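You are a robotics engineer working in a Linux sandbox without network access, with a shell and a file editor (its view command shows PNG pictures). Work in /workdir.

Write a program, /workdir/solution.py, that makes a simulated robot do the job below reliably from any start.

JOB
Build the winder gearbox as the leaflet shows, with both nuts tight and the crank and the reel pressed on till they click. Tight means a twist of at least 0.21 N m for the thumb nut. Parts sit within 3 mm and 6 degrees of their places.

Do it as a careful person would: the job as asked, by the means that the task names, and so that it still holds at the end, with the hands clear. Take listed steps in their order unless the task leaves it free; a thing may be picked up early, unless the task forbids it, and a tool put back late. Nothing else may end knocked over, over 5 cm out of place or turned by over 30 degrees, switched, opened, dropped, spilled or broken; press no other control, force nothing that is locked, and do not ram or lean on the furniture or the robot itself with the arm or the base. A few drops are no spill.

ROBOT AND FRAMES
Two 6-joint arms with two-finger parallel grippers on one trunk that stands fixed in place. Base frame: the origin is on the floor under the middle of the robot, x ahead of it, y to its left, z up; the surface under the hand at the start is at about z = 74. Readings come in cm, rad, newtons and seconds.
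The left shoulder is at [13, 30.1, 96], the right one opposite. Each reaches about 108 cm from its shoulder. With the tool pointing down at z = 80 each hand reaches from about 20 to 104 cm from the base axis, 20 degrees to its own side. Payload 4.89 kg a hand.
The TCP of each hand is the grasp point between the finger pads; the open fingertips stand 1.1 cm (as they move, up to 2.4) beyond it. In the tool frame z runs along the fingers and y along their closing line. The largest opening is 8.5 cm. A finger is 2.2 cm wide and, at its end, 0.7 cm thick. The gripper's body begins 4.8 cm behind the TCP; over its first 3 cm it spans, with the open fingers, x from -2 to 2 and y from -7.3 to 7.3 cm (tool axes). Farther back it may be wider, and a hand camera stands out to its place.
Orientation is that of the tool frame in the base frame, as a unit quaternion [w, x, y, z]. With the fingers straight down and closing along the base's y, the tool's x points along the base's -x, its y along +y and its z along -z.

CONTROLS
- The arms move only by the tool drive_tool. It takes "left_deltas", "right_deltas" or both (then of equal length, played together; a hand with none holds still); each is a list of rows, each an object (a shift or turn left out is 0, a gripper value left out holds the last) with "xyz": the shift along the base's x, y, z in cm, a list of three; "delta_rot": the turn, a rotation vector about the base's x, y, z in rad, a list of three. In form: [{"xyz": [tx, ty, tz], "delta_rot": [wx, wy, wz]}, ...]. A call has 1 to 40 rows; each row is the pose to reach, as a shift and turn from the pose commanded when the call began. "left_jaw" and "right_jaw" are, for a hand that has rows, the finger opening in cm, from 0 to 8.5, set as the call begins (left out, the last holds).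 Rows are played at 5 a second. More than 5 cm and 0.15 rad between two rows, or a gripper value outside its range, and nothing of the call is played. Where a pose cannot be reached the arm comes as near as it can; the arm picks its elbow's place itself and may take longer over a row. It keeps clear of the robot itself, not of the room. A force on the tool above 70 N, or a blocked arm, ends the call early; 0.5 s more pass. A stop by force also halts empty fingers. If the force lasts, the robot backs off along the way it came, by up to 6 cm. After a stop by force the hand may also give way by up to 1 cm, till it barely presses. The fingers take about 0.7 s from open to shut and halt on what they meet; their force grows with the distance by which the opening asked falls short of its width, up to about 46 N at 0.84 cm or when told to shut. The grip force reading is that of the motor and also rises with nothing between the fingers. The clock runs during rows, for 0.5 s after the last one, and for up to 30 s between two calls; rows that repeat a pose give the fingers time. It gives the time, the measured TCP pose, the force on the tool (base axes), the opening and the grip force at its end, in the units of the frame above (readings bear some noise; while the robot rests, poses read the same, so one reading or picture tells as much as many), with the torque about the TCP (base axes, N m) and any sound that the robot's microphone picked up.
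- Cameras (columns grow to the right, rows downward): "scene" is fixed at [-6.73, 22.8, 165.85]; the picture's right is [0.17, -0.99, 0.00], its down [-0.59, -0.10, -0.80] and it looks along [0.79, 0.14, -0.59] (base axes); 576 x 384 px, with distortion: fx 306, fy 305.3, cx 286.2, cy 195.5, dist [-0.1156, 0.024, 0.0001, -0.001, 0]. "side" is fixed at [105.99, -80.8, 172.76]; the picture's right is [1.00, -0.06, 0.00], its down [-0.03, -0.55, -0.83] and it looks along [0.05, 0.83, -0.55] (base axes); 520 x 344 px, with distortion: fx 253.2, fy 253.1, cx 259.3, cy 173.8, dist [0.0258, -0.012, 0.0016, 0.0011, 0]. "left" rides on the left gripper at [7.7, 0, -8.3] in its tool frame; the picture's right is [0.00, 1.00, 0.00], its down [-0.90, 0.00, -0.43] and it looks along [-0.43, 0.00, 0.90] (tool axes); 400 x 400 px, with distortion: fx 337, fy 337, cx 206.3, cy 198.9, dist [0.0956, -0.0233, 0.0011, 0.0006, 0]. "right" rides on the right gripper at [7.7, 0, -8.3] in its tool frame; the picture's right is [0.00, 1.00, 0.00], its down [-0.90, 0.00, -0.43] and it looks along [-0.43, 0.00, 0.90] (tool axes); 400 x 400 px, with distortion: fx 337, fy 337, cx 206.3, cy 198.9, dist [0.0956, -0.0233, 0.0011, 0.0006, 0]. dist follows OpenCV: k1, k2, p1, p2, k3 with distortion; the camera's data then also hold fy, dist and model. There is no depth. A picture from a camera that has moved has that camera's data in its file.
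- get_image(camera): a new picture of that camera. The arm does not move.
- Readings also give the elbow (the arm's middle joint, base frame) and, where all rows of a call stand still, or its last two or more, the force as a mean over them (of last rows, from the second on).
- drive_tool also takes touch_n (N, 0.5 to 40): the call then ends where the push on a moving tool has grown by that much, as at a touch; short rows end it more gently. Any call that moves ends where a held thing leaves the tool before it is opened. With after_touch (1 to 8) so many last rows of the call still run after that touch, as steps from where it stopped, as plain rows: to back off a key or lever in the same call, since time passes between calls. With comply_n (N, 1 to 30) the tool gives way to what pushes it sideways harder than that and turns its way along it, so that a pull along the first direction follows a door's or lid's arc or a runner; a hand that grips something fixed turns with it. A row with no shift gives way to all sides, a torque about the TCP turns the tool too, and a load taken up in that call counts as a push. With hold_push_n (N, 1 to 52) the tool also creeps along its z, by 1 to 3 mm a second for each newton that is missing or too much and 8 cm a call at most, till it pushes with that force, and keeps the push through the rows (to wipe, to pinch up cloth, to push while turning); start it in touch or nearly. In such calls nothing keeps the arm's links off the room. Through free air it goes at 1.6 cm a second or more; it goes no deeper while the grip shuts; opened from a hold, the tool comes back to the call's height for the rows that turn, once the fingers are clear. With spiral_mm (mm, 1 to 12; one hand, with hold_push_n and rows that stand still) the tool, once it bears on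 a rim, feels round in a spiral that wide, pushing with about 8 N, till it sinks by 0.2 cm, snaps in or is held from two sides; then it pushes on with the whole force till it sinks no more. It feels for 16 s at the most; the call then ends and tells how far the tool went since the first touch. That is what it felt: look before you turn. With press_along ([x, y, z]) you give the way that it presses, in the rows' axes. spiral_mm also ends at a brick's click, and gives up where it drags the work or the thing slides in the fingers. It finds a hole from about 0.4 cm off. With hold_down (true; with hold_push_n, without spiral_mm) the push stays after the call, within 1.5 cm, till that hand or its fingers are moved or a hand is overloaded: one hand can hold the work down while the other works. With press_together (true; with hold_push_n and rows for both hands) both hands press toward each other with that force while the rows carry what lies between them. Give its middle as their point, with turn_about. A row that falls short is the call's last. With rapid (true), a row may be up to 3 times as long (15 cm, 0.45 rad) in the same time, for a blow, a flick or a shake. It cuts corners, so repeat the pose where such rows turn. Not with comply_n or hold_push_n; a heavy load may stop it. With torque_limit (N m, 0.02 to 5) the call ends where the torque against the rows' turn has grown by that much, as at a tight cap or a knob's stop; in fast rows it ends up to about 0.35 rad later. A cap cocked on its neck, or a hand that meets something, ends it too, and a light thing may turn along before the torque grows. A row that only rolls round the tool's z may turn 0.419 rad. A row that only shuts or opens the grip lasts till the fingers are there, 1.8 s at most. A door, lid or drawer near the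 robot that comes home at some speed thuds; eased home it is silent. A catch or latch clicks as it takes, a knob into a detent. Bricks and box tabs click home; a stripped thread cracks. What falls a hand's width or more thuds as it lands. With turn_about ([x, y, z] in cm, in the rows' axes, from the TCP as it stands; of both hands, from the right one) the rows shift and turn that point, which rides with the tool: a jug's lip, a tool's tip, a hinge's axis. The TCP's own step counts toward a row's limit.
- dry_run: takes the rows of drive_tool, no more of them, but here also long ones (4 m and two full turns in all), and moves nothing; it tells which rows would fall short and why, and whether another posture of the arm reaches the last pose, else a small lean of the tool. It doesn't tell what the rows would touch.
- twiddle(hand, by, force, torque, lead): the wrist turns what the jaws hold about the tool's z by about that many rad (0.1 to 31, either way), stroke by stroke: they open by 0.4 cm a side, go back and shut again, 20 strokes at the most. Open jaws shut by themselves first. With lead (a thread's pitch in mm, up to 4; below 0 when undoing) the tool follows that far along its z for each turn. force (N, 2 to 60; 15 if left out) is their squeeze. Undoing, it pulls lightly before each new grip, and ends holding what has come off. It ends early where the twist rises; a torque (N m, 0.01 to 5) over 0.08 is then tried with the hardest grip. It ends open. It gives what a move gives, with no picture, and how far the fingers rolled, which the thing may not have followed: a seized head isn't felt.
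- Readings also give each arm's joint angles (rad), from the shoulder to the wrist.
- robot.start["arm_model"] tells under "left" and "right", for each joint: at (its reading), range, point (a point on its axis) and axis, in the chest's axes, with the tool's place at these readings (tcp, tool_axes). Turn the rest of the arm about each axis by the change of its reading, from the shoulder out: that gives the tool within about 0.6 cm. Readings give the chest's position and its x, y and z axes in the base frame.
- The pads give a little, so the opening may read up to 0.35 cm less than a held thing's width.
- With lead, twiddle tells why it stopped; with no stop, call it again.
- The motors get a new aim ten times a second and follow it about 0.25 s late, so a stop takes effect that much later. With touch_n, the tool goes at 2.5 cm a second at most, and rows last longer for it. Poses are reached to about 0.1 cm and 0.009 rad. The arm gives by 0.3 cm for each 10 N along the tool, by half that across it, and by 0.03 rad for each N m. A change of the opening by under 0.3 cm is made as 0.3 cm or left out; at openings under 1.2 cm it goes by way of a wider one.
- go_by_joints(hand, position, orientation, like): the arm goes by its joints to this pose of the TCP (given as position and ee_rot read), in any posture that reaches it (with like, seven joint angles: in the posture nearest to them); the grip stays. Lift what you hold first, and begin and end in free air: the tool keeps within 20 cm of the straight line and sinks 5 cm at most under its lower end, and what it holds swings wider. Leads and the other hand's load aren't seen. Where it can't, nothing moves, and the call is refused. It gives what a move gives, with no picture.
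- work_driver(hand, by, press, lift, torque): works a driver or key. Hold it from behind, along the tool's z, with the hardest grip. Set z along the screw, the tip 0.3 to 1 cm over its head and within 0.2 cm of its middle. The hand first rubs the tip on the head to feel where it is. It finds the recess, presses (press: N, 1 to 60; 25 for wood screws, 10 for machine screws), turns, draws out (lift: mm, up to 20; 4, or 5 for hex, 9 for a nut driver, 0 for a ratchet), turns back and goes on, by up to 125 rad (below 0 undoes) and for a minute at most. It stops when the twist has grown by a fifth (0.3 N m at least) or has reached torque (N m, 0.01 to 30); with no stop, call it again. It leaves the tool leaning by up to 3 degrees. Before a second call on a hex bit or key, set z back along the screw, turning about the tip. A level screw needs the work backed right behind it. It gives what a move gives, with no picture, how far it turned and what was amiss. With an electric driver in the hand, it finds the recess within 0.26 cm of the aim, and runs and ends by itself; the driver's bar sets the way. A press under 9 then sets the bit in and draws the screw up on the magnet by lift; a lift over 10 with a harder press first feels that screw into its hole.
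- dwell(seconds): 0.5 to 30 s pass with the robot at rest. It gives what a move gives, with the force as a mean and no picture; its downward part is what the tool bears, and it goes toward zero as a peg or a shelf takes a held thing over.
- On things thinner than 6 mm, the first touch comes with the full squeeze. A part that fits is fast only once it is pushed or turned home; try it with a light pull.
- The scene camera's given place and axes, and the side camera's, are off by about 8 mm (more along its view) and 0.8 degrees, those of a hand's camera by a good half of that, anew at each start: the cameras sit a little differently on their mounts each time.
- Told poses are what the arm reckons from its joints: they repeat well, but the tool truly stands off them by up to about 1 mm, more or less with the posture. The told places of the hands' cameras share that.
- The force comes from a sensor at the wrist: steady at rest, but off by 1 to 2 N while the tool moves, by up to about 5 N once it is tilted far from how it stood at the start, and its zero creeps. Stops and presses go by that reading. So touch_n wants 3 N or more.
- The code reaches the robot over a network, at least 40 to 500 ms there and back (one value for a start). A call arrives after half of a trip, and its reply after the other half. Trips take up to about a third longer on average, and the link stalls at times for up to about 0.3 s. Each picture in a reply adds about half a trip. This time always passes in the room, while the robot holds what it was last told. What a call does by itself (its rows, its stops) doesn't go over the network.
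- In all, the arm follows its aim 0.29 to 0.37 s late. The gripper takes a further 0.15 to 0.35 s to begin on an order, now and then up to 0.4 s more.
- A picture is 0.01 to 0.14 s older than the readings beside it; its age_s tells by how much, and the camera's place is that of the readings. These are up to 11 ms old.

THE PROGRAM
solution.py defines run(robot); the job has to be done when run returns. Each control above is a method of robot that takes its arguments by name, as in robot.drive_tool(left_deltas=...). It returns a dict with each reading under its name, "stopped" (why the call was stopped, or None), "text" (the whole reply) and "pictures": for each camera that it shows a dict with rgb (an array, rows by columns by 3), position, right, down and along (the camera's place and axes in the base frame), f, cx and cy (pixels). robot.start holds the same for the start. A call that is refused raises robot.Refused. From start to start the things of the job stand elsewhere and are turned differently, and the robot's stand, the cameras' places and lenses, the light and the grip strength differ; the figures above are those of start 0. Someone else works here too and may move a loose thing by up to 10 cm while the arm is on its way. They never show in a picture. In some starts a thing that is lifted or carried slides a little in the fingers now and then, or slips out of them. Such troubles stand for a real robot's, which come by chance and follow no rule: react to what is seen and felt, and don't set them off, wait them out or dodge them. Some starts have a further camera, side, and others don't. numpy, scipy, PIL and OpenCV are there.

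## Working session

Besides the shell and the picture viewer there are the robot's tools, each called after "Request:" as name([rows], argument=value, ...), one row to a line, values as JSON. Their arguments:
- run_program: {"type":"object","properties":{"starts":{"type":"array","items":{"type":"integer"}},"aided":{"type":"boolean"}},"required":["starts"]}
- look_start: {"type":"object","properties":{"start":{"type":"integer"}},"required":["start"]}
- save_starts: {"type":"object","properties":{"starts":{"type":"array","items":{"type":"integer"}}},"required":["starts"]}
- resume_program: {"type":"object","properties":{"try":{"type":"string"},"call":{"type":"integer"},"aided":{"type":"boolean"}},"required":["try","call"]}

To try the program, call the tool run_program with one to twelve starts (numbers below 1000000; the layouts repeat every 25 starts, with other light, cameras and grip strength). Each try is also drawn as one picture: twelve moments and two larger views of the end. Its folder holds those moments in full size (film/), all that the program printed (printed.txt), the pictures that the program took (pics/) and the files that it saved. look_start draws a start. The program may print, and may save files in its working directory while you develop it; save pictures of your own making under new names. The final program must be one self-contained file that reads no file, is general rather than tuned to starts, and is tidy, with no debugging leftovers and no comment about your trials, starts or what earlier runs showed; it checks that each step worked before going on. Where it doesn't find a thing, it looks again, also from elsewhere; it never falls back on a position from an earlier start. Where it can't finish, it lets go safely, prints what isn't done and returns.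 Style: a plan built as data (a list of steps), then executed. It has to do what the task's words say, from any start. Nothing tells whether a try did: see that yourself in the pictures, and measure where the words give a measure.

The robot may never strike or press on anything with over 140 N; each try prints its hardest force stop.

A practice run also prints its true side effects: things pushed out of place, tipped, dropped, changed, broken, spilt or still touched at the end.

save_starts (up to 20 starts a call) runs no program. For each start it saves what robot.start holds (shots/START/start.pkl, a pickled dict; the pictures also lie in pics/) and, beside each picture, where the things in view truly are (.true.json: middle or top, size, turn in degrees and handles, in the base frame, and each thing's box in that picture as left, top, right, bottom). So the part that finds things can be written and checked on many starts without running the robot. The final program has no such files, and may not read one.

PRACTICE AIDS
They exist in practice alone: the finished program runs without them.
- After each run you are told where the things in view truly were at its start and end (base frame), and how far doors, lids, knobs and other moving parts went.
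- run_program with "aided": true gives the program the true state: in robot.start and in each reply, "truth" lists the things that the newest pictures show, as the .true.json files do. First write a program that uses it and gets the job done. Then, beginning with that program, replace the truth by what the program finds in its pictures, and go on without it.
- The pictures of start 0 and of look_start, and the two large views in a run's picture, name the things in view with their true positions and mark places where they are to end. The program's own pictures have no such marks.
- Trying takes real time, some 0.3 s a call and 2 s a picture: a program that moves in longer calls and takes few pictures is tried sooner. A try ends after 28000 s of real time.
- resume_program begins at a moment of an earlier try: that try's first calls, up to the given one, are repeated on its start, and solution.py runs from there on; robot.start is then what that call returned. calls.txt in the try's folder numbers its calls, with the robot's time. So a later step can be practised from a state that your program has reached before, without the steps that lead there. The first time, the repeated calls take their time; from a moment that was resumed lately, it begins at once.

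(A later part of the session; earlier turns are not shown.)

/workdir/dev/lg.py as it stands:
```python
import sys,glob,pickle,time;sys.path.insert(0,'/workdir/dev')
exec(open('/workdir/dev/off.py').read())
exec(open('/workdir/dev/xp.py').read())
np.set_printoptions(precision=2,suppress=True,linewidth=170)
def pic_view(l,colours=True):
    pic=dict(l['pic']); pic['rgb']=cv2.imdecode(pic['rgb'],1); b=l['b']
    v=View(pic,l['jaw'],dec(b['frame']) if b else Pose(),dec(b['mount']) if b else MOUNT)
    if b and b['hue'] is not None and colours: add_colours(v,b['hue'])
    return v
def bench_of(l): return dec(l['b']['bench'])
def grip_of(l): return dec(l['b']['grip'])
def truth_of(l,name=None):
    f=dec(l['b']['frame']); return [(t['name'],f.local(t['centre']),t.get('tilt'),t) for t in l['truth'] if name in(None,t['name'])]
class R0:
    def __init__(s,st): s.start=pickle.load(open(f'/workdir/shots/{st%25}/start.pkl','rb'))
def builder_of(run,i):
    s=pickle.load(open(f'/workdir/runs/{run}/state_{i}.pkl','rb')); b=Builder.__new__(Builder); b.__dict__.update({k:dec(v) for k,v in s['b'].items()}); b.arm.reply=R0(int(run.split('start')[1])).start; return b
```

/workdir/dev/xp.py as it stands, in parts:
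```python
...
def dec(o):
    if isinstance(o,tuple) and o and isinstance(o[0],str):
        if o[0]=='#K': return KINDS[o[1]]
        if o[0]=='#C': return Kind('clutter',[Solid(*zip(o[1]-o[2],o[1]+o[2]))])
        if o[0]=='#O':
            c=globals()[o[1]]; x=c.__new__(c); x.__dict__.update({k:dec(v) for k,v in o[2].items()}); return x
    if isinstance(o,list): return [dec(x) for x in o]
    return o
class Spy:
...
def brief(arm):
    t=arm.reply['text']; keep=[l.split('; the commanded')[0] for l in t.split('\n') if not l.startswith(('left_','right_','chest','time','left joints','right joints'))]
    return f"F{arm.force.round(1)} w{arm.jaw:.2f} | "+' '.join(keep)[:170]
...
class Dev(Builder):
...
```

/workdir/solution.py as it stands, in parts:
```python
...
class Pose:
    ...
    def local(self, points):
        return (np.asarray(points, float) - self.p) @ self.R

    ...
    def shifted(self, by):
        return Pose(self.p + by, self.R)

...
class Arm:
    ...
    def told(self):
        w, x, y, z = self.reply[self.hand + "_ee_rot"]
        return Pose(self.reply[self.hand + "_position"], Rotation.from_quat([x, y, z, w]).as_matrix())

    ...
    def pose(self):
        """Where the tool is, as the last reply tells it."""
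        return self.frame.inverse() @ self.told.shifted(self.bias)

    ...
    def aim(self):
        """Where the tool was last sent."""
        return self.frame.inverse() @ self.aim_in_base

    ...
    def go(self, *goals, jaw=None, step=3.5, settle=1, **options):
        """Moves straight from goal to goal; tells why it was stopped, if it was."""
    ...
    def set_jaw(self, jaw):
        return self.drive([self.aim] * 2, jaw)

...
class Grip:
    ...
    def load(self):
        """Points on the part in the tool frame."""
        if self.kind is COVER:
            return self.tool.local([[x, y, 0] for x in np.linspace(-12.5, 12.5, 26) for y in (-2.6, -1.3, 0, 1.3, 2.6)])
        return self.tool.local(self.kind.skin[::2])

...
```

View /workdir/runs/015_start1/film.png

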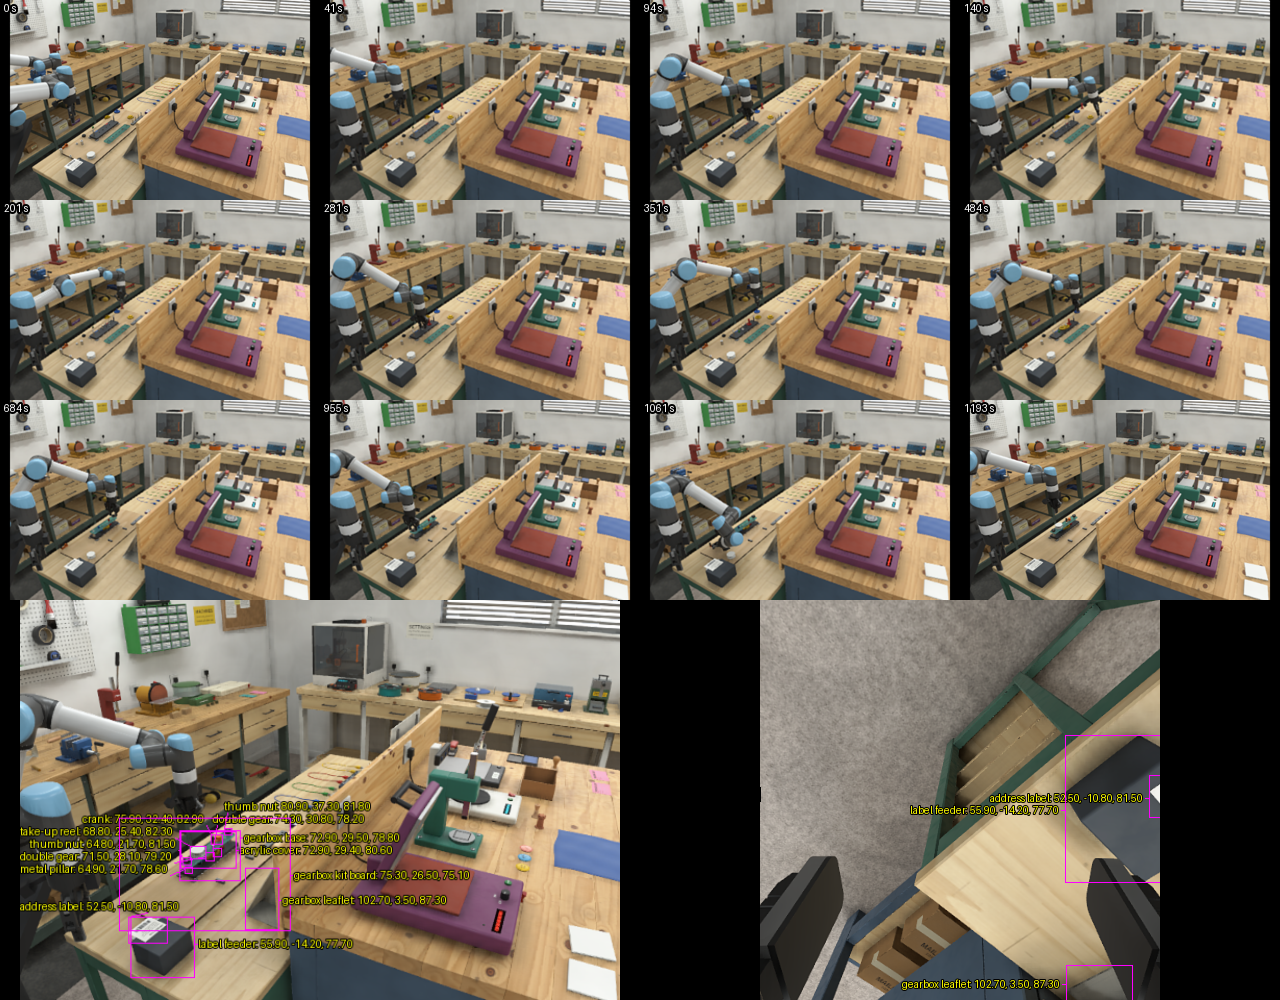

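```bash
cd /workdir; grep -h "^\[42[1-4] " runs/015_start1/trace.txt; cat src/[a-y]_*.py dev/xp.py > solution.py; cat >> solution.py <<'E'
def run(robot):
    spy=Spy(robot); s=pickle.load(open('/workdir/runs/015_start1/state_17.pkl','rb')); b=Dev.__new__(Dev); b.__dict__.update({k:dec(v) for k,v in s['b'].items()}); arm=b.arm; arm.robot=spy; arm.reply=spy.start
    arm.aim_in_base=arm.told.shifted(arm.bias)
    def tell(t):
        for c in ('left','scene'): spy.r.get_image(camera=c) if c=='scene' else arm.robot.get_image(camera=c)
        print(t,arm.pose.p,brief(arm)[:90],'gf',arm.reply['left_gripper_force'],[(x['name'][:9],arm.frame.local(x['centre']).round(1).tolist()) for x in spy.truth if x['name'] in('crank','gearbox base')])
    tell('0')
    for k in range(2):
        arm.go(arm.aim.shifted(1.7*Z),step=1); tell('up')
    arm.set_jaw(8.5); tell('open')
E
```

```text
[421 t1125 p99]   ! drive_tool heard: snap
[421 t1125 p99]   tips 42 -0.09990971341153099 [ 7.08 -5.65 41.5 ]
[422 t1127 p99] STEP 17 reel at x = +5.7 cm
[424 t1130 p99]   ! drive_tool heard: thud stops so far: 1, the hardest at 90 N stopped in row 7 (left hand): the force on the tool passed its limit at 90 N (the readings are from after the stop)
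[424 t1130 p99]   TROUBLE a move was cut short: stopped in row 7 (left hand): the force on the tool passed its limit at 90 N (the readings are from after the stop); the commanded pose is now the measured one [ 3.69  4.75 14.34] F[ 0.8 -0.4 -1. ] w8.53 | heard: thud stops so far: 1, the hardest at 90 N stopped in row 7 (left hand): the force on the tool passed its limit at 90 N (the readings are from after the stop)
```

Request:
resume_program(try="015_start1", call=421, aided=true)

```text
start 1: the program ran to its end; ended at 1133 s after 11 calls; force stops 0; side effects: none; picture: runs/016_start1/film.png
truly, at the start (base frame, cm): crank gear middle [90.3, 62.1, 76.9], turned -117.0 degrees; short spacer middle [48.9, 5.1, 75.5], turned -121.0 degrees; double gear middle [75.9, 48.8, 75.7], turned -26.0 degrees; double gear middle [94.2, 42.6, 76.0], turned 3.0 degrees; reel gear middle [84.9, 55.5, 76.5], turned 117.0 degrees; short spacer middle [52.6, 17.7, 75.5], turned -75.0 degrees; metal pillar middle [43.1, 11.0, 76.5], turned 122.0 degrees; metal pillar middle [56.2, 16.5, 76.5], turned -125.0 degrees; acrylic cover middle [81.0, 20.9, 76.5], turned -135.0 degrees; thumb nut middle [57.3, 25.7, 75.7], turned 29.0 degrees; thumb nut middle [54.6, -0.4, 75.7], turned 141.0 degrees; crank middle [44.2, 17.4, 75.4], turned -147.0 degrees; take-up reel middle [61.7, 1.8, 76.1], turned 138.0 degrees; address label middle [52.5, -10.8, 81.5], turned -135.0 degrees; label feeder middle [55.9, -14.2, 77.7], turned -135.0 degrees; gearbox base middle [72.5, 29.3, 78.6], turned -135.0 degrees
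truly, at the end (base frame, cm): steel axle middle [71.1, 28.0, 78.3], turned -90.0 degrees; steel axle middle [73.8, 30.7, 78.3], turned -90.0 degrees; crank gear middle [76.5, 33.4, 79.5], turned -106.0 degrees; double gear middle [73.9, 30.7, 78.0], turned 13.0 degrees; double gear middle [71.2, 28.0, 79.0], turned 32.0 degrees; reel gear middle [68.5, 25.4, 80.5], turned 142.0 degrees; metal pillar middle [64.6, 21.5, 78.5], turned -159.0 degrees; acrylic cover middle [72.5, 29.4, 80.4], turned -135.0 degrees; thumb nut middle [80.4, 37.3, 81.4], turned 58.0 degrees; thumb nut middle [64.6, 21.5, 81.4], turned -160.0 degrees; crank middle [75.6, 32.4, 82.6], turned -135.0 degrees; take-up reel middle [61.8, 1.8, 76.1], turned 138.0 degrees; gearbox base middle [72.5, 29.4, 78.6], turned -135.0 degrees; gearbox kit board middle [75.3, 26.5, 75.1], turned -135.0 degrees; address label middle [52.5, -10.8, 81.5], turned -135.0 degrees; label feeder middle [55.9, -14.2, 77.7], turned -135.0 degrees
0 [-5.7   0.01  9.84] F[ 7.1 -5.6 41.5] w0.00 | heard: snap gf 31.9 [('crank', [-4.4, 0.0, 7.6]), ('gearbox b', [-0.0, -0.0, 3.6])]
up [-5.7  -0.    9.86] F[1.8 0.3 9.5] w0.00 |  gf 31.5 [('crank', [-4.4, 0.0, 7.6]), ('gearbox b', [-0.0, -0.0, 3.6])]
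up [-5.66 -0.09 11.1 ] F[0.7 0.4 0. ] w0.00 |  gf 28.1 [('crank', [-4.4, 0.0, 7.6]), ('gearbox b', [-0.0, -0.0, 3.6])]
open [-5.67 -0.08 11.09] F[0.5 0.2 0.1] w8.53 |  gf 0.0 [('crank', [-4.4, 0.0, 7.6]), ('gearbox b', [-0.0, -0.0, 3.6])]
```

```bash
cd /workdir
grep -v "survey" runs/015_start4/trace.txt | sed -n '/STEP 4 /,/STEP 5 /p;/STEP 16 /,/STEP 17 /p' | cut -c1-200; grep -v "survey" runs/015_start5/trace.txt | sed -n '/STEP 7 /,/STEP 8 /p' | cut -c1-200;  grep -v "survey" runs/015_start7/trace.txt | sed -n '/STEP 8 /,/STEP 9 /p' | cut -c1-200
```

```text
[94 t193 p25] STEP 4 crank gear at x = -5.7 cm
[99 t202 p27]   inspect crank gear [-33.04   4.1    2.52] T0 s0.82 -> crank gear [-32.92   4.09   2.52] T0 s0.83 truth-est [ 0.1  -0.05 -0.04] T0
[105 t212 p28]   picked w1.33/1.4 pitch10 rest0 true1 tip[-0.04  0.04  2.9 ]
[108 t216 p29]   held truth-est [-0.83 -0.   -1.17] T26
[110 t222 p29]   down h-seat 1.62 xy [-0.15  0.04] F[-0.9 -0.5  2. ] w1.33 | stopped in row 16 (left hand): the force on the tool changed by as much as was asked
[111 t237 p29]   spiral h-seat 1.51 xy [-0.76  0.86] F[-0.4 -4.4  6.8] w1.33 | the left tool went since the first touch: [1.04, -0.17, -0.12]
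[112 t239 p29]   down h-seat 1.50 xy [-0.7   0.87] F[ 0.6 -1.3  2. ] w1.33 | stopped in row 3 (left hand): the force on the tool changed by as much as was asked
[113 t256 p29]   spiral h-seat 0.97 xy [-0.09  1.01] F[ 1.5 -1.1  8.5] w1.33 | the left tool went since the first touch: [-0.3, -0.49, -0.5]
[114 t258 p29]   down h-seat 0.98 xy [-0.09  1.02] F[ 0.1 -0.2  2.5] w1.33 | stopped in row 4 (left hand): the force on the tool changed by as much as was asked
[115 t275 p29]   spiral h-seat 0.54 xy [-0.33  1.92] F[ 1.5 -3.2  6.8] w1.33 | the left tool went since the first touch: [0.84, -0.52, -0.42]
[115 t275 p29]   TROUBLE the crank gear does not go down onto its seat [-5.62  2.01  7.85] F[ 1.5 -3.2  6.8] w1.33 | the left tool went since the first touch: [0.84, -0.52, -0.42]
[127 t296 p31]   inspect crank gear [22.09  5.12  3.11] T0 s2.00 -> None truth-est [ 0.25 -0.38 -1.92] T102
[133 t308 p34]   inspect crank gear [22.27  4.79  1.16] T102 s0.87 -> crank gear [22.3   4.76  1.21] T102 s0.85 truth-est [ 0.04 -0.03 -0.02] T102
[139 t321 p35]   picked w1.33/1.4 pitch60 rest0 true0 tip[ 0.16 -0.02  2.79]
[150 t344 p37]   inspect crank gear [24.    7.02  2.62] T0 s2.00 -> crank gear [23.92  7.03  2.52] T0 s0.84 truth-est [ 0.12 -0.04 -0.04] T0
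[156 t355 p38]   picked w1.39/1.4 pitch0 rest0 true1 tip[-0.03 -0.02  2.93]
[159 t359 p39]   held truth-est [ 0.15 -0.08  0.02] T0
[161 t367 p39]   down h-seat -0.01 xy [ 0.01 -0.03] F[ 0.8 -0.1  1.6] w1.36 | stopped in row 24 (left hand): the force on the tool changed by as much as was asked
[165 t372 p40]   left truth-est [ 0.09 -0.07 -0.04] T0
[165 t372 p40] STEP 5 short spacer at x = +1.9 cm
[411 t1157 p98] STEP 16 crank at x = -5.7 cm
[415 t1164 p100]   inspect crank [10.9  -8.84  0.96] T93 s0.84 -> crank [10.9  -8.92  0.9 ] T92 s0.82 
[421 t1179 p101]   picked w1.25/1.1 pitch60 rest0 true0 tip[3.26 0.13 1.96]
[431 t1199 p103]   inspect crank [21.98 -4.93  1.52] T0 s2.00 -> crank [22.02 -4.85  1.48] T0 s0.81 
[437 t1214 p104]   picked w2.20/2.2 pitch0 rest0 true1 tip[0.02 0.01 0.22]
[438 t1216 p104]   ! drive_tool stopped in row 2 (left hand): the held thing left the tool
[438 t1216 p104]   TROUBLE a move was cut short: stopped in row 2 (left hand): the held thing left the tool; the commanded pose is now the measured one [20.73 -4.94 11.17] F[0.6 0.3 0.4] w0.00 | stopp
[446 t1229 p107]   inspect crank [23.31 -4.53  0.93] T158 s0.86 -> crank [23.29 -4.48  0.84] T157 s0.83 
[452 t1246 p108]   picked w2.15/2.2 pitch130 rest70 true0 tip[-0.42  0.1   0.86]
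[462 t1267 p110]   inspect crank [24.02 -5.    2.86] T70 s2.00 -> None 
[468 t1280 p113]   inspect crank [23.03 -3.07  0.95] T89 s0.83 -> crank [23.02 -3.06  0.93] T94 s0.86 
[474 t1296 p114]   picked w1.25/1.1 pitch60 rest0 true0 tip[3.19 0.16 2.01]
[485 t1318 p116]   inspect crank [23.98 -1.01  1.49] T0 s2.00 -> crank [23.93 -0.9   1.48] T0 s0.85 
[491 t1333 p117]   picked w2.20/2.2 pitch0 rest0 true1 tip[ 0.01 -0.01  0.25]
[492 t1334 p117]   ! drive_tool stopped in row 2 (left hand): the held thing left the tool
[492 t1334 p117]   TROUBLE a move was cut short: stopped in row 2 (left hand): the held thing left the tool; the commanded pose is now the measured one [22.79 -1.46 11.09] F[ 1.3  0.1 -0.6] w0.00 | st
[500 t1350 p120]   inspect crank [23.11 -0.64  2.46] T93 s0.86 -> crank [23.14 -0.65  2.49] T92 s0.83 
[506 t1366 p121]   picked w2.20/2.2 pitch50 rest0 true0 tip[ 0.72 -0.06  0.8 ]
[516 t1389 p123]   inspect crank [23.96 -1.06  1.59] T0 s2.00 -> crank [23.97 -1.08  1.48] T0 s0.83 
[522 t1402 p124]   picked w2.20/2.2 pitch0 rest0 true1 tip[-0.01  0.06  0.22]
[525 t1407 p125]   held 
[527 t1410 p125]   down h-seat 0.77 xy [0.01 0.07] F[ 1.4  1.1 -1.4] w2.20 | stopped in row 7 (left hand): the force on the tool changed by as much as was asked
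[528 t1418 p125]   ! drive_tool the left tool went since the first touch: [-0.28, -0.12, 0.03] stopped in row 3 (left hand): it sank and bears again, or is held from two sides
[528 t1418 p125]   spiral h-seat 0.16 xy [ 0.24 -0.06] F[-0.1  0.   0.7] w2.20 | the left tool went since the first touch: [-0.28, -0.12, 0.03] stopped in row 3 (left hand): it sank and bears again, o
[529 t1420 p125]   press h-seat 0.12 xy [0.16 0.03] F[ 1.1 -0.9 19.7] w2.20 | 
[533 t1426 p126]   left 
[538 t1440 p126]   ! drive_tool heard: snap
[538 t1440 p126]   tips 30 -0.007359656954388782 [ 4.94 -4.68 29.8 ]
[539 t1442 p126] STEP 17 reel at x = +5.7 cm
[171 t314 p43] STEP 7 double gear at x = -1.9 cm
[176 t320 p45]   inspect double gear [-11.36 -11.09   0.74] T19 s0.83 -> double gear [-11.38 -11.11   0.72] T17 s0.80 truth-est [-0.01 -0.08 -0.14] T17
[182 t332 p46]   picked w3.11/3.15 pitch0 rest0 true0 tip[0.05 0.03 1.19]
[192 t347 p48]   inspect double gear [-19.97  -1.02   1.07] T0 s2.00 -> double gear [-19.92  -1.02   1.  ] T0 s0.86 truth-est [ 0.02 -0.01 -0.12] T0
[198 t356 p49]   picked w3.16/3.15 pitch0 rest0 true1 tip[-0.03  0.    1.25]
[201 t360 p50]   held truth-est [ 0.03  0.01 -0.04] T0
[203 t366 p50]   down h-seat 0.86 xy [-0.05  0.06] F[ 1.1 -0.3  0.5] w3.16 | stopped in row 19 (left hand): the force on the tool changed by as much as was asked
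[204 t377 p50]   ! drive_tool the left tool went since the first touch: [-0.33, -0.2, -0.34] stopped in row 3 (left hand): it sank and bears again, or is held from two sides
[204 t377 p50]   spiral h-seat 0.49 xy [ 0.33 -0.03] F[-2.8  0.7  0.4] w3.16 | the left tool went since the first touch: [-0.33, -0.2, -0.34] stopped in row 3 (left hand): it sank and bears again, or 
[205 t379 p50]   down h-seat 0.50 xy [ 0.3  -0.02] F[-0.9  0.4  1.1] w3.16 | stopped in row 3 (left hand): the force on the tool changed by as much as was asked
[206 t384 p50]   ! drive_tool the left tool went since the first touch: [0.1, -0.05, 0.02] stopped in row 3 (left hand): it sank and bears again, or is held from two sides
[206 t384 p50]   spiral h-seat 0.51 xy [0.31 0.03] F[ 0.5 -0.6  0. ] w3.16 | the left tool went since the first touch: [0.1, -0.05, 0.02] stopped in row 3 (left hand): it sank and bears again, or is h
[207 t386 p50]   down h-seat 0.51 xy [0.3  0.03] F[ 0.9 -0.1  0.6] w3.16 | stopped in row 3 (left hand): the force on the tool changed by as much as was asked
[208 t392 p50]   ! drive_tool the left tool went since the first touch: [-0.08, -0.04, -0.06] stopped in row 3 (left hand): it sank and bears again, or is held from two sides
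[208 t392 p50]   spiral h-seat 0.45 xy [0.33 0.01] F[-2.3  0.4  0.7] w3.16 | the left tool went since the first touch: [-0.08, -0.04, -0.06] stopped in row 3 (left hand): it sank and bears again, or i
[208 t392 p50]   TROUBLE the double gear does not go down onto its seat [-1.5   0.06  6.06] F[-2.3  0.4  0.7] w3.16 | the left tool went since the first touch: [-0.08, -0.04, -0.06] stopped in row 3 (
[219 t409 p52]   inspect double gear [-19.93   0.95   1.22] T0 s2.00 -> double gear [-20.     1.01   1.  ] T0 s0.87 truth-est [ 0.09 -0.07 -0.12] T0
[225 t419 p53]   picked w3.16/3.15 pitch0 rest0 true1 tip[-0.01 -0.05  1.28]
[228 t423 p54]   held truth-est [-0.   -0.06 -0.03] T0
[230 t429 p54]   down h-seat -0.01 xy [-0.    0.02] F[ 0.6 -0.5  1.6] w3.16 | stopped in row 24 (left hand): the force on the tool changed by as much as was asked
[234 t434 p55]   left truth-est [ 0.03 -0.06 -0.12] T0
[234 t434 p55] STEP 8 double gear at x = +1.9 cm
[188 t360 p48] STEP 8 double gear at x = +1.9 cm
[193 t368 p50]   inspect double gear [-28.45   7.57   1.  ] T0 s0.89 -> double gear [-28.38   7.58   1.  ] T0 s0.85 truth-est [-0.11  0.05  0.02] T0
[198 t378 p51]   TROUBLE the fingers closed to 0.00 cm, which is not the double gear [-28.14   7.38   3.58] F[-1.3 -0.4  0.3] w0.00 | head pan, tilt: [0.314, 0.82]
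[205 t388 p53]   inspect double gear [-40.51  22.1    0.  ] T0 s0.61 -> None truth-est [ 19.16 -16.67   1.02] T0
[209 t396 p55]   inspect double gear [-28.4    7.58   1.  ] T0 s0.45 -> None truth-est [ 7.04 -2.15  0.02] T0
[229 t451 p65]   inspect double gear [-21.26   5.39   1.  ] T0 s0.89 -> double gear [-21.24   5.34   1.  ] T0 s0.86 truth-est [-0.12  0.08  0.02] T0
[235 t462 p66]   picked w3.17/3.15 pitch0 rest0 true1 tip[0.07 0.01 1.22]
[238 t467 p67]   held truth-est [-0.1   0.11  0.05] T1
[240 t472 p67]   down h-seat 0.84 xy [-0.    0.04] F[-0.6 -0.6 -0.5] w3.17 | head pan, tilt: [0.314, 0.82] stopped in row 14 (left hand): the force on the tool changed by as much as was asked
[241 t481 p67]   ! drive_tool the left tool went since the first touch: [-0.26, -0.11, -0.84] head pan, tilt: [0.314, 0.82] stopped in row 3 (left hand): it sank and bears again, or is held from two s
[241 t481 p67]   spiral h-seat -0.03 xy [ 0.26 -0.03] F[-1.1 -0.7  2.1] w3.17 | the left tool went since the first touch: [-0.26, -0.11, -0.84] head pan, tilt: [0.314, 0.82] stopped in row 3 (left han
[245 t486 p68]   left truth-est [-0.07  0.01  0.02] T0
[245 t486 p68] STEP 9 short spacer at x = -1.9 cm
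```

```bash
cd /workdir; wc -l src/*.py dev/*.py
```

```text
    94 src/a_core.py
   149 src/b_view.py
   125 src/c_kit.py
   130 src/d_arm.py
   157 src/e_parts.py
   314 src/f_see.py
   171 src/g_grasp.py
    43 src/h_bench.py
   342 src/i_build.py
    51 dev/ba.py
    46 dev/bot1.py
    11 dev/crops.py
     6 dev/env.py
    20 dev/ex1.py
    27 dev/ex2.py
    35 dev/ex3.py
    19 dev/fing.py
    40 dev/fing2.py
    22 dev/kin.py
    17 dev/lg.py
    47 dev/lib0.py
    27 dev/m1.py
    13 dev/m2.py
    13 dev/m3.py
    17 dev/m4.py
    13 dev/m5.py
    18 dev/mont.py
    30 dev/off.py
     8 dev/ov.py
     9 dev/t_ax.py
    16 dev/t_cal.py
    32 dev/t_col.py
     5 dev/t_cr.py
    17 dev/t_g2.py
    13 dev/t_grasp.py
    15 dev/t_rec.py
    27 dev/t_sur.py
    29 dev/tune.py
    80 dev/xp.py
  2248 total
```

```bash
cd /workdir; cat src/a_core.py src/b_view.py src/d_arm.py
```

```text
"""Builds the winder gearbox of the leaflet with one arm and its hand camera.

Lengths are in cm, angles in rad, forces in N.  Once the base plate is found, all work is
done in the kit's frame: origin on the board under the middle of the plate, x toward the
blue mark, y toward the cover's rest, z up.
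"""
import re
from dataclasses import dataclass

import cv2
import numpy as np
from scipy import ndimage
from scipy.optimize import least_squares
from scipy.spatial.transform import Rotation

# ---------------------------------------------------------------- geometry

X, Y, Z = np.eye(3)
DOWN = np.diag([-1.0, 1.0, -1.0])          # the tool's axes with the fingers straight down


class Trouble(Exception):
    """A step did not go as it should."""


def unit(v):
    v = np.asarray(v, float)
    return v / np.maximum(np.linalg.norm(v, axis=-1, keepdims=True), 1e-12)


def turn(rotvec):
    return Rotation.from_rotvec(rotvec).as_matrix()


def rotvec(matrix):
    return Rotation.from_matrix(matrix).as_rotvec()


def wrap(angle):
    return (angle + np.pi) % (2 * np.pi) - np.pi


def heading(v):
    return np.arctan2(v[..., 1], v[..., 0])


def level(angle):
    """The horizontal unit vector(s) with this heading."""
    return np.stack([np.cos(angle), np.sin(angle), np.zeros_like(angle)], -1)


def swing(a, b):
    """The rotation vector of the shortest turn from direction a to direction b."""
    axis = np.cross(a, b)
    sine = np.linalg.norm(axis)
    if sine < 1e-9:
        return np.zeros(3) if a @ b > 0 else np.pi * unit(np.cross(a, [0.6, 0.8, 0.1]))
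    return axis / sine * np.arctan2(sine, a @ b)


class Pose:
    """A place p and axes R (columns); `a @ b` chains poses, `a(points)` maps points."""

    def __init__(self, p=(0, 0, 0), R=np.eye(3)):
        self.p, self.R = np.array(p, float), np.array(R, float)

    def __matmul__(self, other):
        return Pose(self(other.p), self.R @ other.R)

    def __call__(self, points):
        return np.asarray(points, float) @ self.R.T + self.p

    def local(self, points):
        return (np.asarray(points, float) - self.p) @ self.R

    def inverse(self):
        return Pose(-self.p @ self.R, self.R.T)

    def shifted(self, by):
        return Pose(self.p + by, self.R)

    def turned(self, by, about):
        R = turn(by)
        return Pose(about + R @ (self.p - about), R @ self.R)

    @property
    def axis(self):
        return self.R[:, 2]

    @property
    def tilt(self):
        return np.arccos(np.clip(self.R[2, 2], -1, 1))


# ---------------------------------------------------------------- pictures

MOUNT = Pose([7.7, 0.0, -8.3], turn([-0.3488, -0.3488, 1.5424]))   # the camera in the tool frame


def finger_tip(jaw):
    """How far the finger tips stand beyond the TCP at this opening."""
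    return np.sqrt(33.05 - (jaw / 2 - 0.55) ** 2) - 3.3


class View:
    """One picture of a hand's camera, with the tool's pose and the opening at that time."""

    def __init__(self, picture, jaw, frame, mount):
        self.rgb = np.asarray(picture["rgb"], np.float32)
        self.focal = np.array([picture["f"], picture.get("fy", picture["f"])], float)
        self.centre = np.array([picture["cx"], picture["cy"]], float)
        self.dist = np.array(picture.get("dist", np.zeros(5)), float)
        axes = np.column_stack([picture["right"], picture["down"], picture["along"]])
        self.tool_in_base = Pose(picture["position"], turn(rotvec(axes))) @ MOUNT.inverse()
        self.jaw = jaw
        self.size = np.array(self.rgb.shape[1::-1])
        smooth = cv2.GaussianBlur(self.rgb, (0, 0), 0.6)
        red, green, blue = np.moveaxis(smooth, -1, 0)
        self.tones = np.dstack([(red + green + blue) / 3, red - green, (red + green) / 2 - blue])
        self.shades = {}
        self.place(frame, mount)

    def place(self, frame, mount):
        self.tool = frame.inverse() @ self.tool_in_base
        self.camera = self.tool @ mount

    def project(self, points, camera=None):
        local = (camera or self.camera).local(points)
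        xy = local[..., :2] / np.maximum(local[..., 2:], 0.1)
        x, y = np.moveaxis(np.clip(xy, -1.5, 1.5), -1, 0)
        k1, k2, p1, p2, k3 = self.dist
        r2 = x * x + y * y
        gain = 1 + r2 * (k1 + r2 * (k2 + r2 * k3))
        return np.stack([x * gain + 2 * p1 * x * y + p2 * (r2 + 2 * x * x),
                         y * gain + 2 * p2 * x * y + p1 * (r2 + 2 * y * y)], -1) * self.focal + self.centre

    def rays(self, pixels):
        matrix = np.array([[self.focal[0], 0, self.centre[0]], [0, self.focal[1], self.centre[1]], [0, 0, 1]])
        xy = cv2.undistortPoints(np.array(pixels, float).reshape(-1, 1, 2), matrix, self.dist)[:, 0]
        return unit(np.column_stack([xy, np.ones(len(xy))])) @ self.camera.R.T

    def on_plane(self, pixels, z):
        rays = self.rays(pixels)
        return self.camera.p + rays * ((z - self.camera.p[2]) / np.minimum(rays[:, 2:], -1e-3))

    def scale(self, point):
        """Pixels per cm at this point."""
        return self.focal[0] / np.linalg.norm(point - self.camera.p)

    def within(self, pixels, margin=3):
        return np.all((pixels >= margin) & (pixels <= self.size - 1 - margin), -1)

    def sample(self, image, pixels):
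        grid = np.asarray(pixels, np.float32)
        flat = grid.reshape(len(grid), -1, 2)
        values = cv2.remap(image, flat, None, cv2.INTER_LINEAR, borderMode=cv2.BORDER_REPLICATE)
        return values.reshape(grid.shape[:-1] + image.shape[2:])

    def paint(self, clouds, grow=0):
        """The mask of the pixels that the convex hulls of these point clouds cover."""
        mask = np.zeros(self.rgb.shape[:2], np.uint8)
        for cloud in clouds:
            hull = cv2.convexHull(np.int32(self.project(cloud) * 16))
            cv2.fillConvexPoly(mask, hull, 1, shift=4)
        return cv2.dilate(mask, np.ones((2 * grow + 1,) * 2, np.uint8)) > 0


@dataclass
class Edges:
    """Points on a thing's edges, each with the edge's direction and its outward side."""
    points: np.ndarray
    along: np.ndarray
    outward: np.ndarray
    contrast: np.ndarray        # the outward change of tones to look for; all 0 for any change

    @staticmethod
    def line(a, b, outward, count, contrast=(0, 0, 0)):
        rows = (np.tile(np.array(v, float), (count, 1)) for v in (unit(np.subtract(b, a)), outward, contrast))
        return Edges(np.linspace(a, b, count), *rows)

    @staticmethod
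    def circle(centre, radius, angles, contrast=(0, 0, 0)):
        return Edges(centre + radius * level(angles), level(angles + np.pi / 2), level(angles),
                     np.tile(np.array(contrast, float), (len(angles), 1)))

    @staticmethod
    def join(parts):
        return Edges(*(np.concatenate(column) for column in zip(*(vars(e).values() for e in parts))))

    def __getitem__(self, keep):
        return Edges(*(column[keep] for column in vars(self).values()))


BRIGHTER = (1, 0, 0)


class Match:
    """Where a view shows these edges, searched within `reach` pixels across each of them."""
    STEP, FAINT = 0.5, 2.5

    def __init__(self, view, edges, pose, reach, image=None):
        pixels = view.project(pose(edges.points))
        along = view.project(pose(edges.points + 0.02 * edges.along)) - pixels
        outward = view.project(pose(edges.points + 0.02 * edges.outward)) - pixels
        normal = unit(along[:, ::-1] * [1, -1])
        normal[(normal * outward).sum(1) < 0] *= -1
        seen = view.within(pixels, reach + 2)
        edges, pixels, normal = edges[seen], pixels[seen], normal[seen]
        self.view, self.count = view, len(pixels)
        if not self.count:
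            self.points, self.pixels, self.normal, self.weight = np.zeros((0, 3)), pixels, normal, np.zeros(0)
            return
        steps = np.arange(-reach - 1.5, reach + 1.6, self.STEP)
        profile = view.sample(view.tones if image is None else image, pixels[:, None] + steps[:, None] * normal[:, None])
        slope = (profile[:, 3:] + profile[:, 2:-1] - profile[:, 1:-2] - profile[:, :-3]) / (4 * self.STEP)
        steps = (steps[3:] + steps[:-3]) / 2
        signed = (slope * edges.contrast[:, None]).sum(-1)
        strength = np.where(edges.contrast.any(1)[:, None], signed, np.linalg.norm(slope, axis=-1))
        before, here, after = strength[:, :-2], strength[:, 1:-1], strength[:, 2:]
        peaks = np.where((here >= before) & (here > after), np.maximum(here, 0), 0)
        best = np.argmax(peaks * np.exp(-0.8 * (steps[1:-1] / reach) ** 2), 1)
        rows = np.arange(self.count)
        before, here, after = before[rows, best], here[rows, best], after[rows, best]
        offset = steps[best + 1] + self.STEP * (before - after) / (2 * np.minimum(before - 2 * here + after, -1e-6))
        found = peaks[rows, best] > self.FAINT
        self.points, self.normal = edges.points[found], normal[found]
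        self.pixels = (pixels + offset[:, None] * normal)[found]
        self.weight = np.minimum(here[found] / 14, 1)

    def misses(self, pose, camera=None):
        """How far each edge point of the thing at this pose lies from where it was seen."""
        return ((self.view.project(pose(self.points), camera) - self.pixels) * self.normal).sum(1)

    def support(self, pose):
        """How many of the edge points the picture bears out."""
        return float(np.sum(np.sqrt(self.weight) * np.exp(-0.5 * (self.misses(pose) / 0.7) ** 2)))


def soften(misses, scale):
    """Residuals whose squares sum to a Cauchy loss, so that stray edges count little."""
    return np.sign(misses) * scale * np.sqrt(np.log1p((misses / scale) ** 2))


# ---------------------------------------------------------------- the arm

FLIP = np.diag([1.0, -1.0, -1.0])          # the tool's axes with the fingers down and the camera toward +x


def tool_axes(spin, lean=(0, 0, 0)):
    """Fingers down with the camera toward heading `spin`, then tipped by the rotation vector `lean`."""
    return turn(lean) @ turn(spin * Z) @ FLIP


def spin_and_lean(R):
    lean = swing(-Z, R[:, 2])
    return heading((turn(-lean) @ R)[:, 0]), lean


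class Arm:
    """One arm with its elbow up, steered in `frame`."""
    LINKS, SIDE, WRIST, TOOL, ROLL, LOW = 81.7, 13.4, 10.0, 24.2, 2.95, 11.0

    def __init__(self, robot, hand):
        self.robot, self.hand = robot, hand
        self.hub_in_base = np.add(robot.start["arm_model"][hand]["point"][0], robot.start["chest position"])
        self.sign = -1.0 if hand == "left" else 1.0
        self.frame, self.mount = Pose(), MOUNT
        self.reply, self.bias, self.sounds = robot.start, np.zeros(3), []
        self.aim_in_base = self.told

    @property
    def told(self):
        w, x, y, z = self.reply[self.hand + "_ee_rot"]
        return Pose(self.reply[self.hand + "_position"], Rotation.from_quat([x, y, z, w]).as_matrix())

    @property
    def pose(self):
        """Where the tool is, as the last reply tells it."""
        return self.frame.inverse() @ self.told.shifted(self.bias)

    @property
    def aim(self):
        """Where the tool was last sent."""
        return self.frame.inverse() @ self.aim_in_base

    @property
    def hub(self):
        return self.frame.local(self.hub_in_base)

    @property
    def jaw(self):
        return float(self.reply[self.hand + "_gripper_width"])

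    @property
    def force(self):
        return np.array(self.reply[self.hand + "_contact_force"]) @ self.frame.R

    def posture(self, p, R):
        """At these poses: the reach that the arm has to spare, the roll of its last joint and its wrist's height."""
        wrist = p - self.TOOL * R[..., 2] - self.hub
        radius = np.hypot(wrist[..., 0], wrist[..., 1])
        azimuth = heading(wrist) - self.sign * np.arcsin(np.minimum(self.SIDE / radius, 1))
        fifth = unit(np.cross(R[..., 2], level(azimuth + np.pi / 2)))
        fourth = wrist - self.WRIST * fifth
        spare = self.LINKS - np.hypot((fourth * level(azimuth)).sum(-1), fourth[..., 2])
        roll = np.arctan2((fifth * R[..., 1]).sum(-1), -(fifth * R[..., 0]).sum(-1))
        return spare, roll, fourth[..., 2] + self.hub[2]

    def reaches(self, p, R, margin=0.8):
        spare, roll, height = self.posture(p, R)
        return (spare > margin) & (np.abs(roll) < self.ROLL) & (height > self.LOW)

    def call(self, control, **arguments):
        """Runs a control after which the tool's aim is wherever it has ended."""
        self.reply = getattr(self.robot, control)(**arguments)
        self.aim_in_base = self.told.shifted(self.bias)
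        for line in self.reply["text"].splitlines():
            self.sounds += re.findall(r"snap|click|pop|crack", line.partition("heard:")[2])
        return self.reply

    def drive(self, poses, jaw=None, **options):
        """Plays these poses as rows; tells why the call was stopped, if it was."""
        start, goals = self.aim_in_base, [self.frame @ pose for pose in poses]
        options[self.hand + "_deltas"] = [{"xyz": (goal.p - start.p).tolist(),
                                           "delta_rot": rotvec(goal.R @ start.R.T).tolist()} for goal in goals]
        if jaw is not None:
            options[self.hand + "_jaw"] = float(np.clip(jaw, 0, 8.5))
        stopped = self.call("drive_tool", **options)["stopped"]
        yielding = "hold_push_n" in options or "comply_n" in options
        if not stopped and not yielding and np.linalg.norm(self.aim_in_base.p - goals[-1].p) < 2:
            self.aim_in_base = goals[-1]
        return stopped

    def path(self, start, goal, step, twist=0.13):
        """Rows from start to goal that roll the tool the way round which its last joint allows."""
        (spin0, lean0), (spin1, lean1) = spin_and_lean(start.R), spin_and_lean(goal.R)
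        roll = self.posture(start.p, start.R)[1] - self.posture(goal.p, goal.R)[1]
        spin = wrap(spin1 - spin0)
        if abs(spin) > 0.3:
            spin = roll + wrap(spin - roll)
        count = np.linalg.norm(goal.p - start.p) / step, (abs(spin) + np.linalg.norm(lean1 - lean0)) / twist
        count = max(1, int(np.ceil(max(count))))
        return [Pose(start.p + t * (goal.p - start.p), tool_axes(spin0 + t * spin, lean0 + t * (lean1 - lean0)))
                for t in np.arange(1, count + 1) / count]

    def go(self, *goals, jaw=None, step=3.5, settle=1, **options):
        """Moves straight from goal to goal; tells why it was stopped, if it was."""
        rows, start = [], self.aim
        for goal in goals:
            rows += self.path(start, goal, step)
            start = goal
        rows += [start] * settle
        while rows:
            turned = np.cumsum([np.linalg.norm(rotvec(b.R @ a.R.T)) for a, b in zip([self.aim] + rows, rows)])
            count = min(40, int(np.sum(turned < 2.8)))
            stopped = self.drive(rows[:count], jaw, **options)
            if stopped:
                return stopped
            rows = rows[count:]
        return None

    def set_jaw(self, jaw):
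        return self.drive([self.aim] * 2, jaw)

    def look(self):
        """A picture from the hand's camera; the tool must rest in free air."""
        picture = self.robot.get_image(camera=self.hand)["pictures"][self.hand]
        view = View(picture, self.jaw, self.frame, self.mount)
        self.bias = view.tool_in_base.p - self.told.p
        self.aim_in_base = view.tool_in_base
        return view
```

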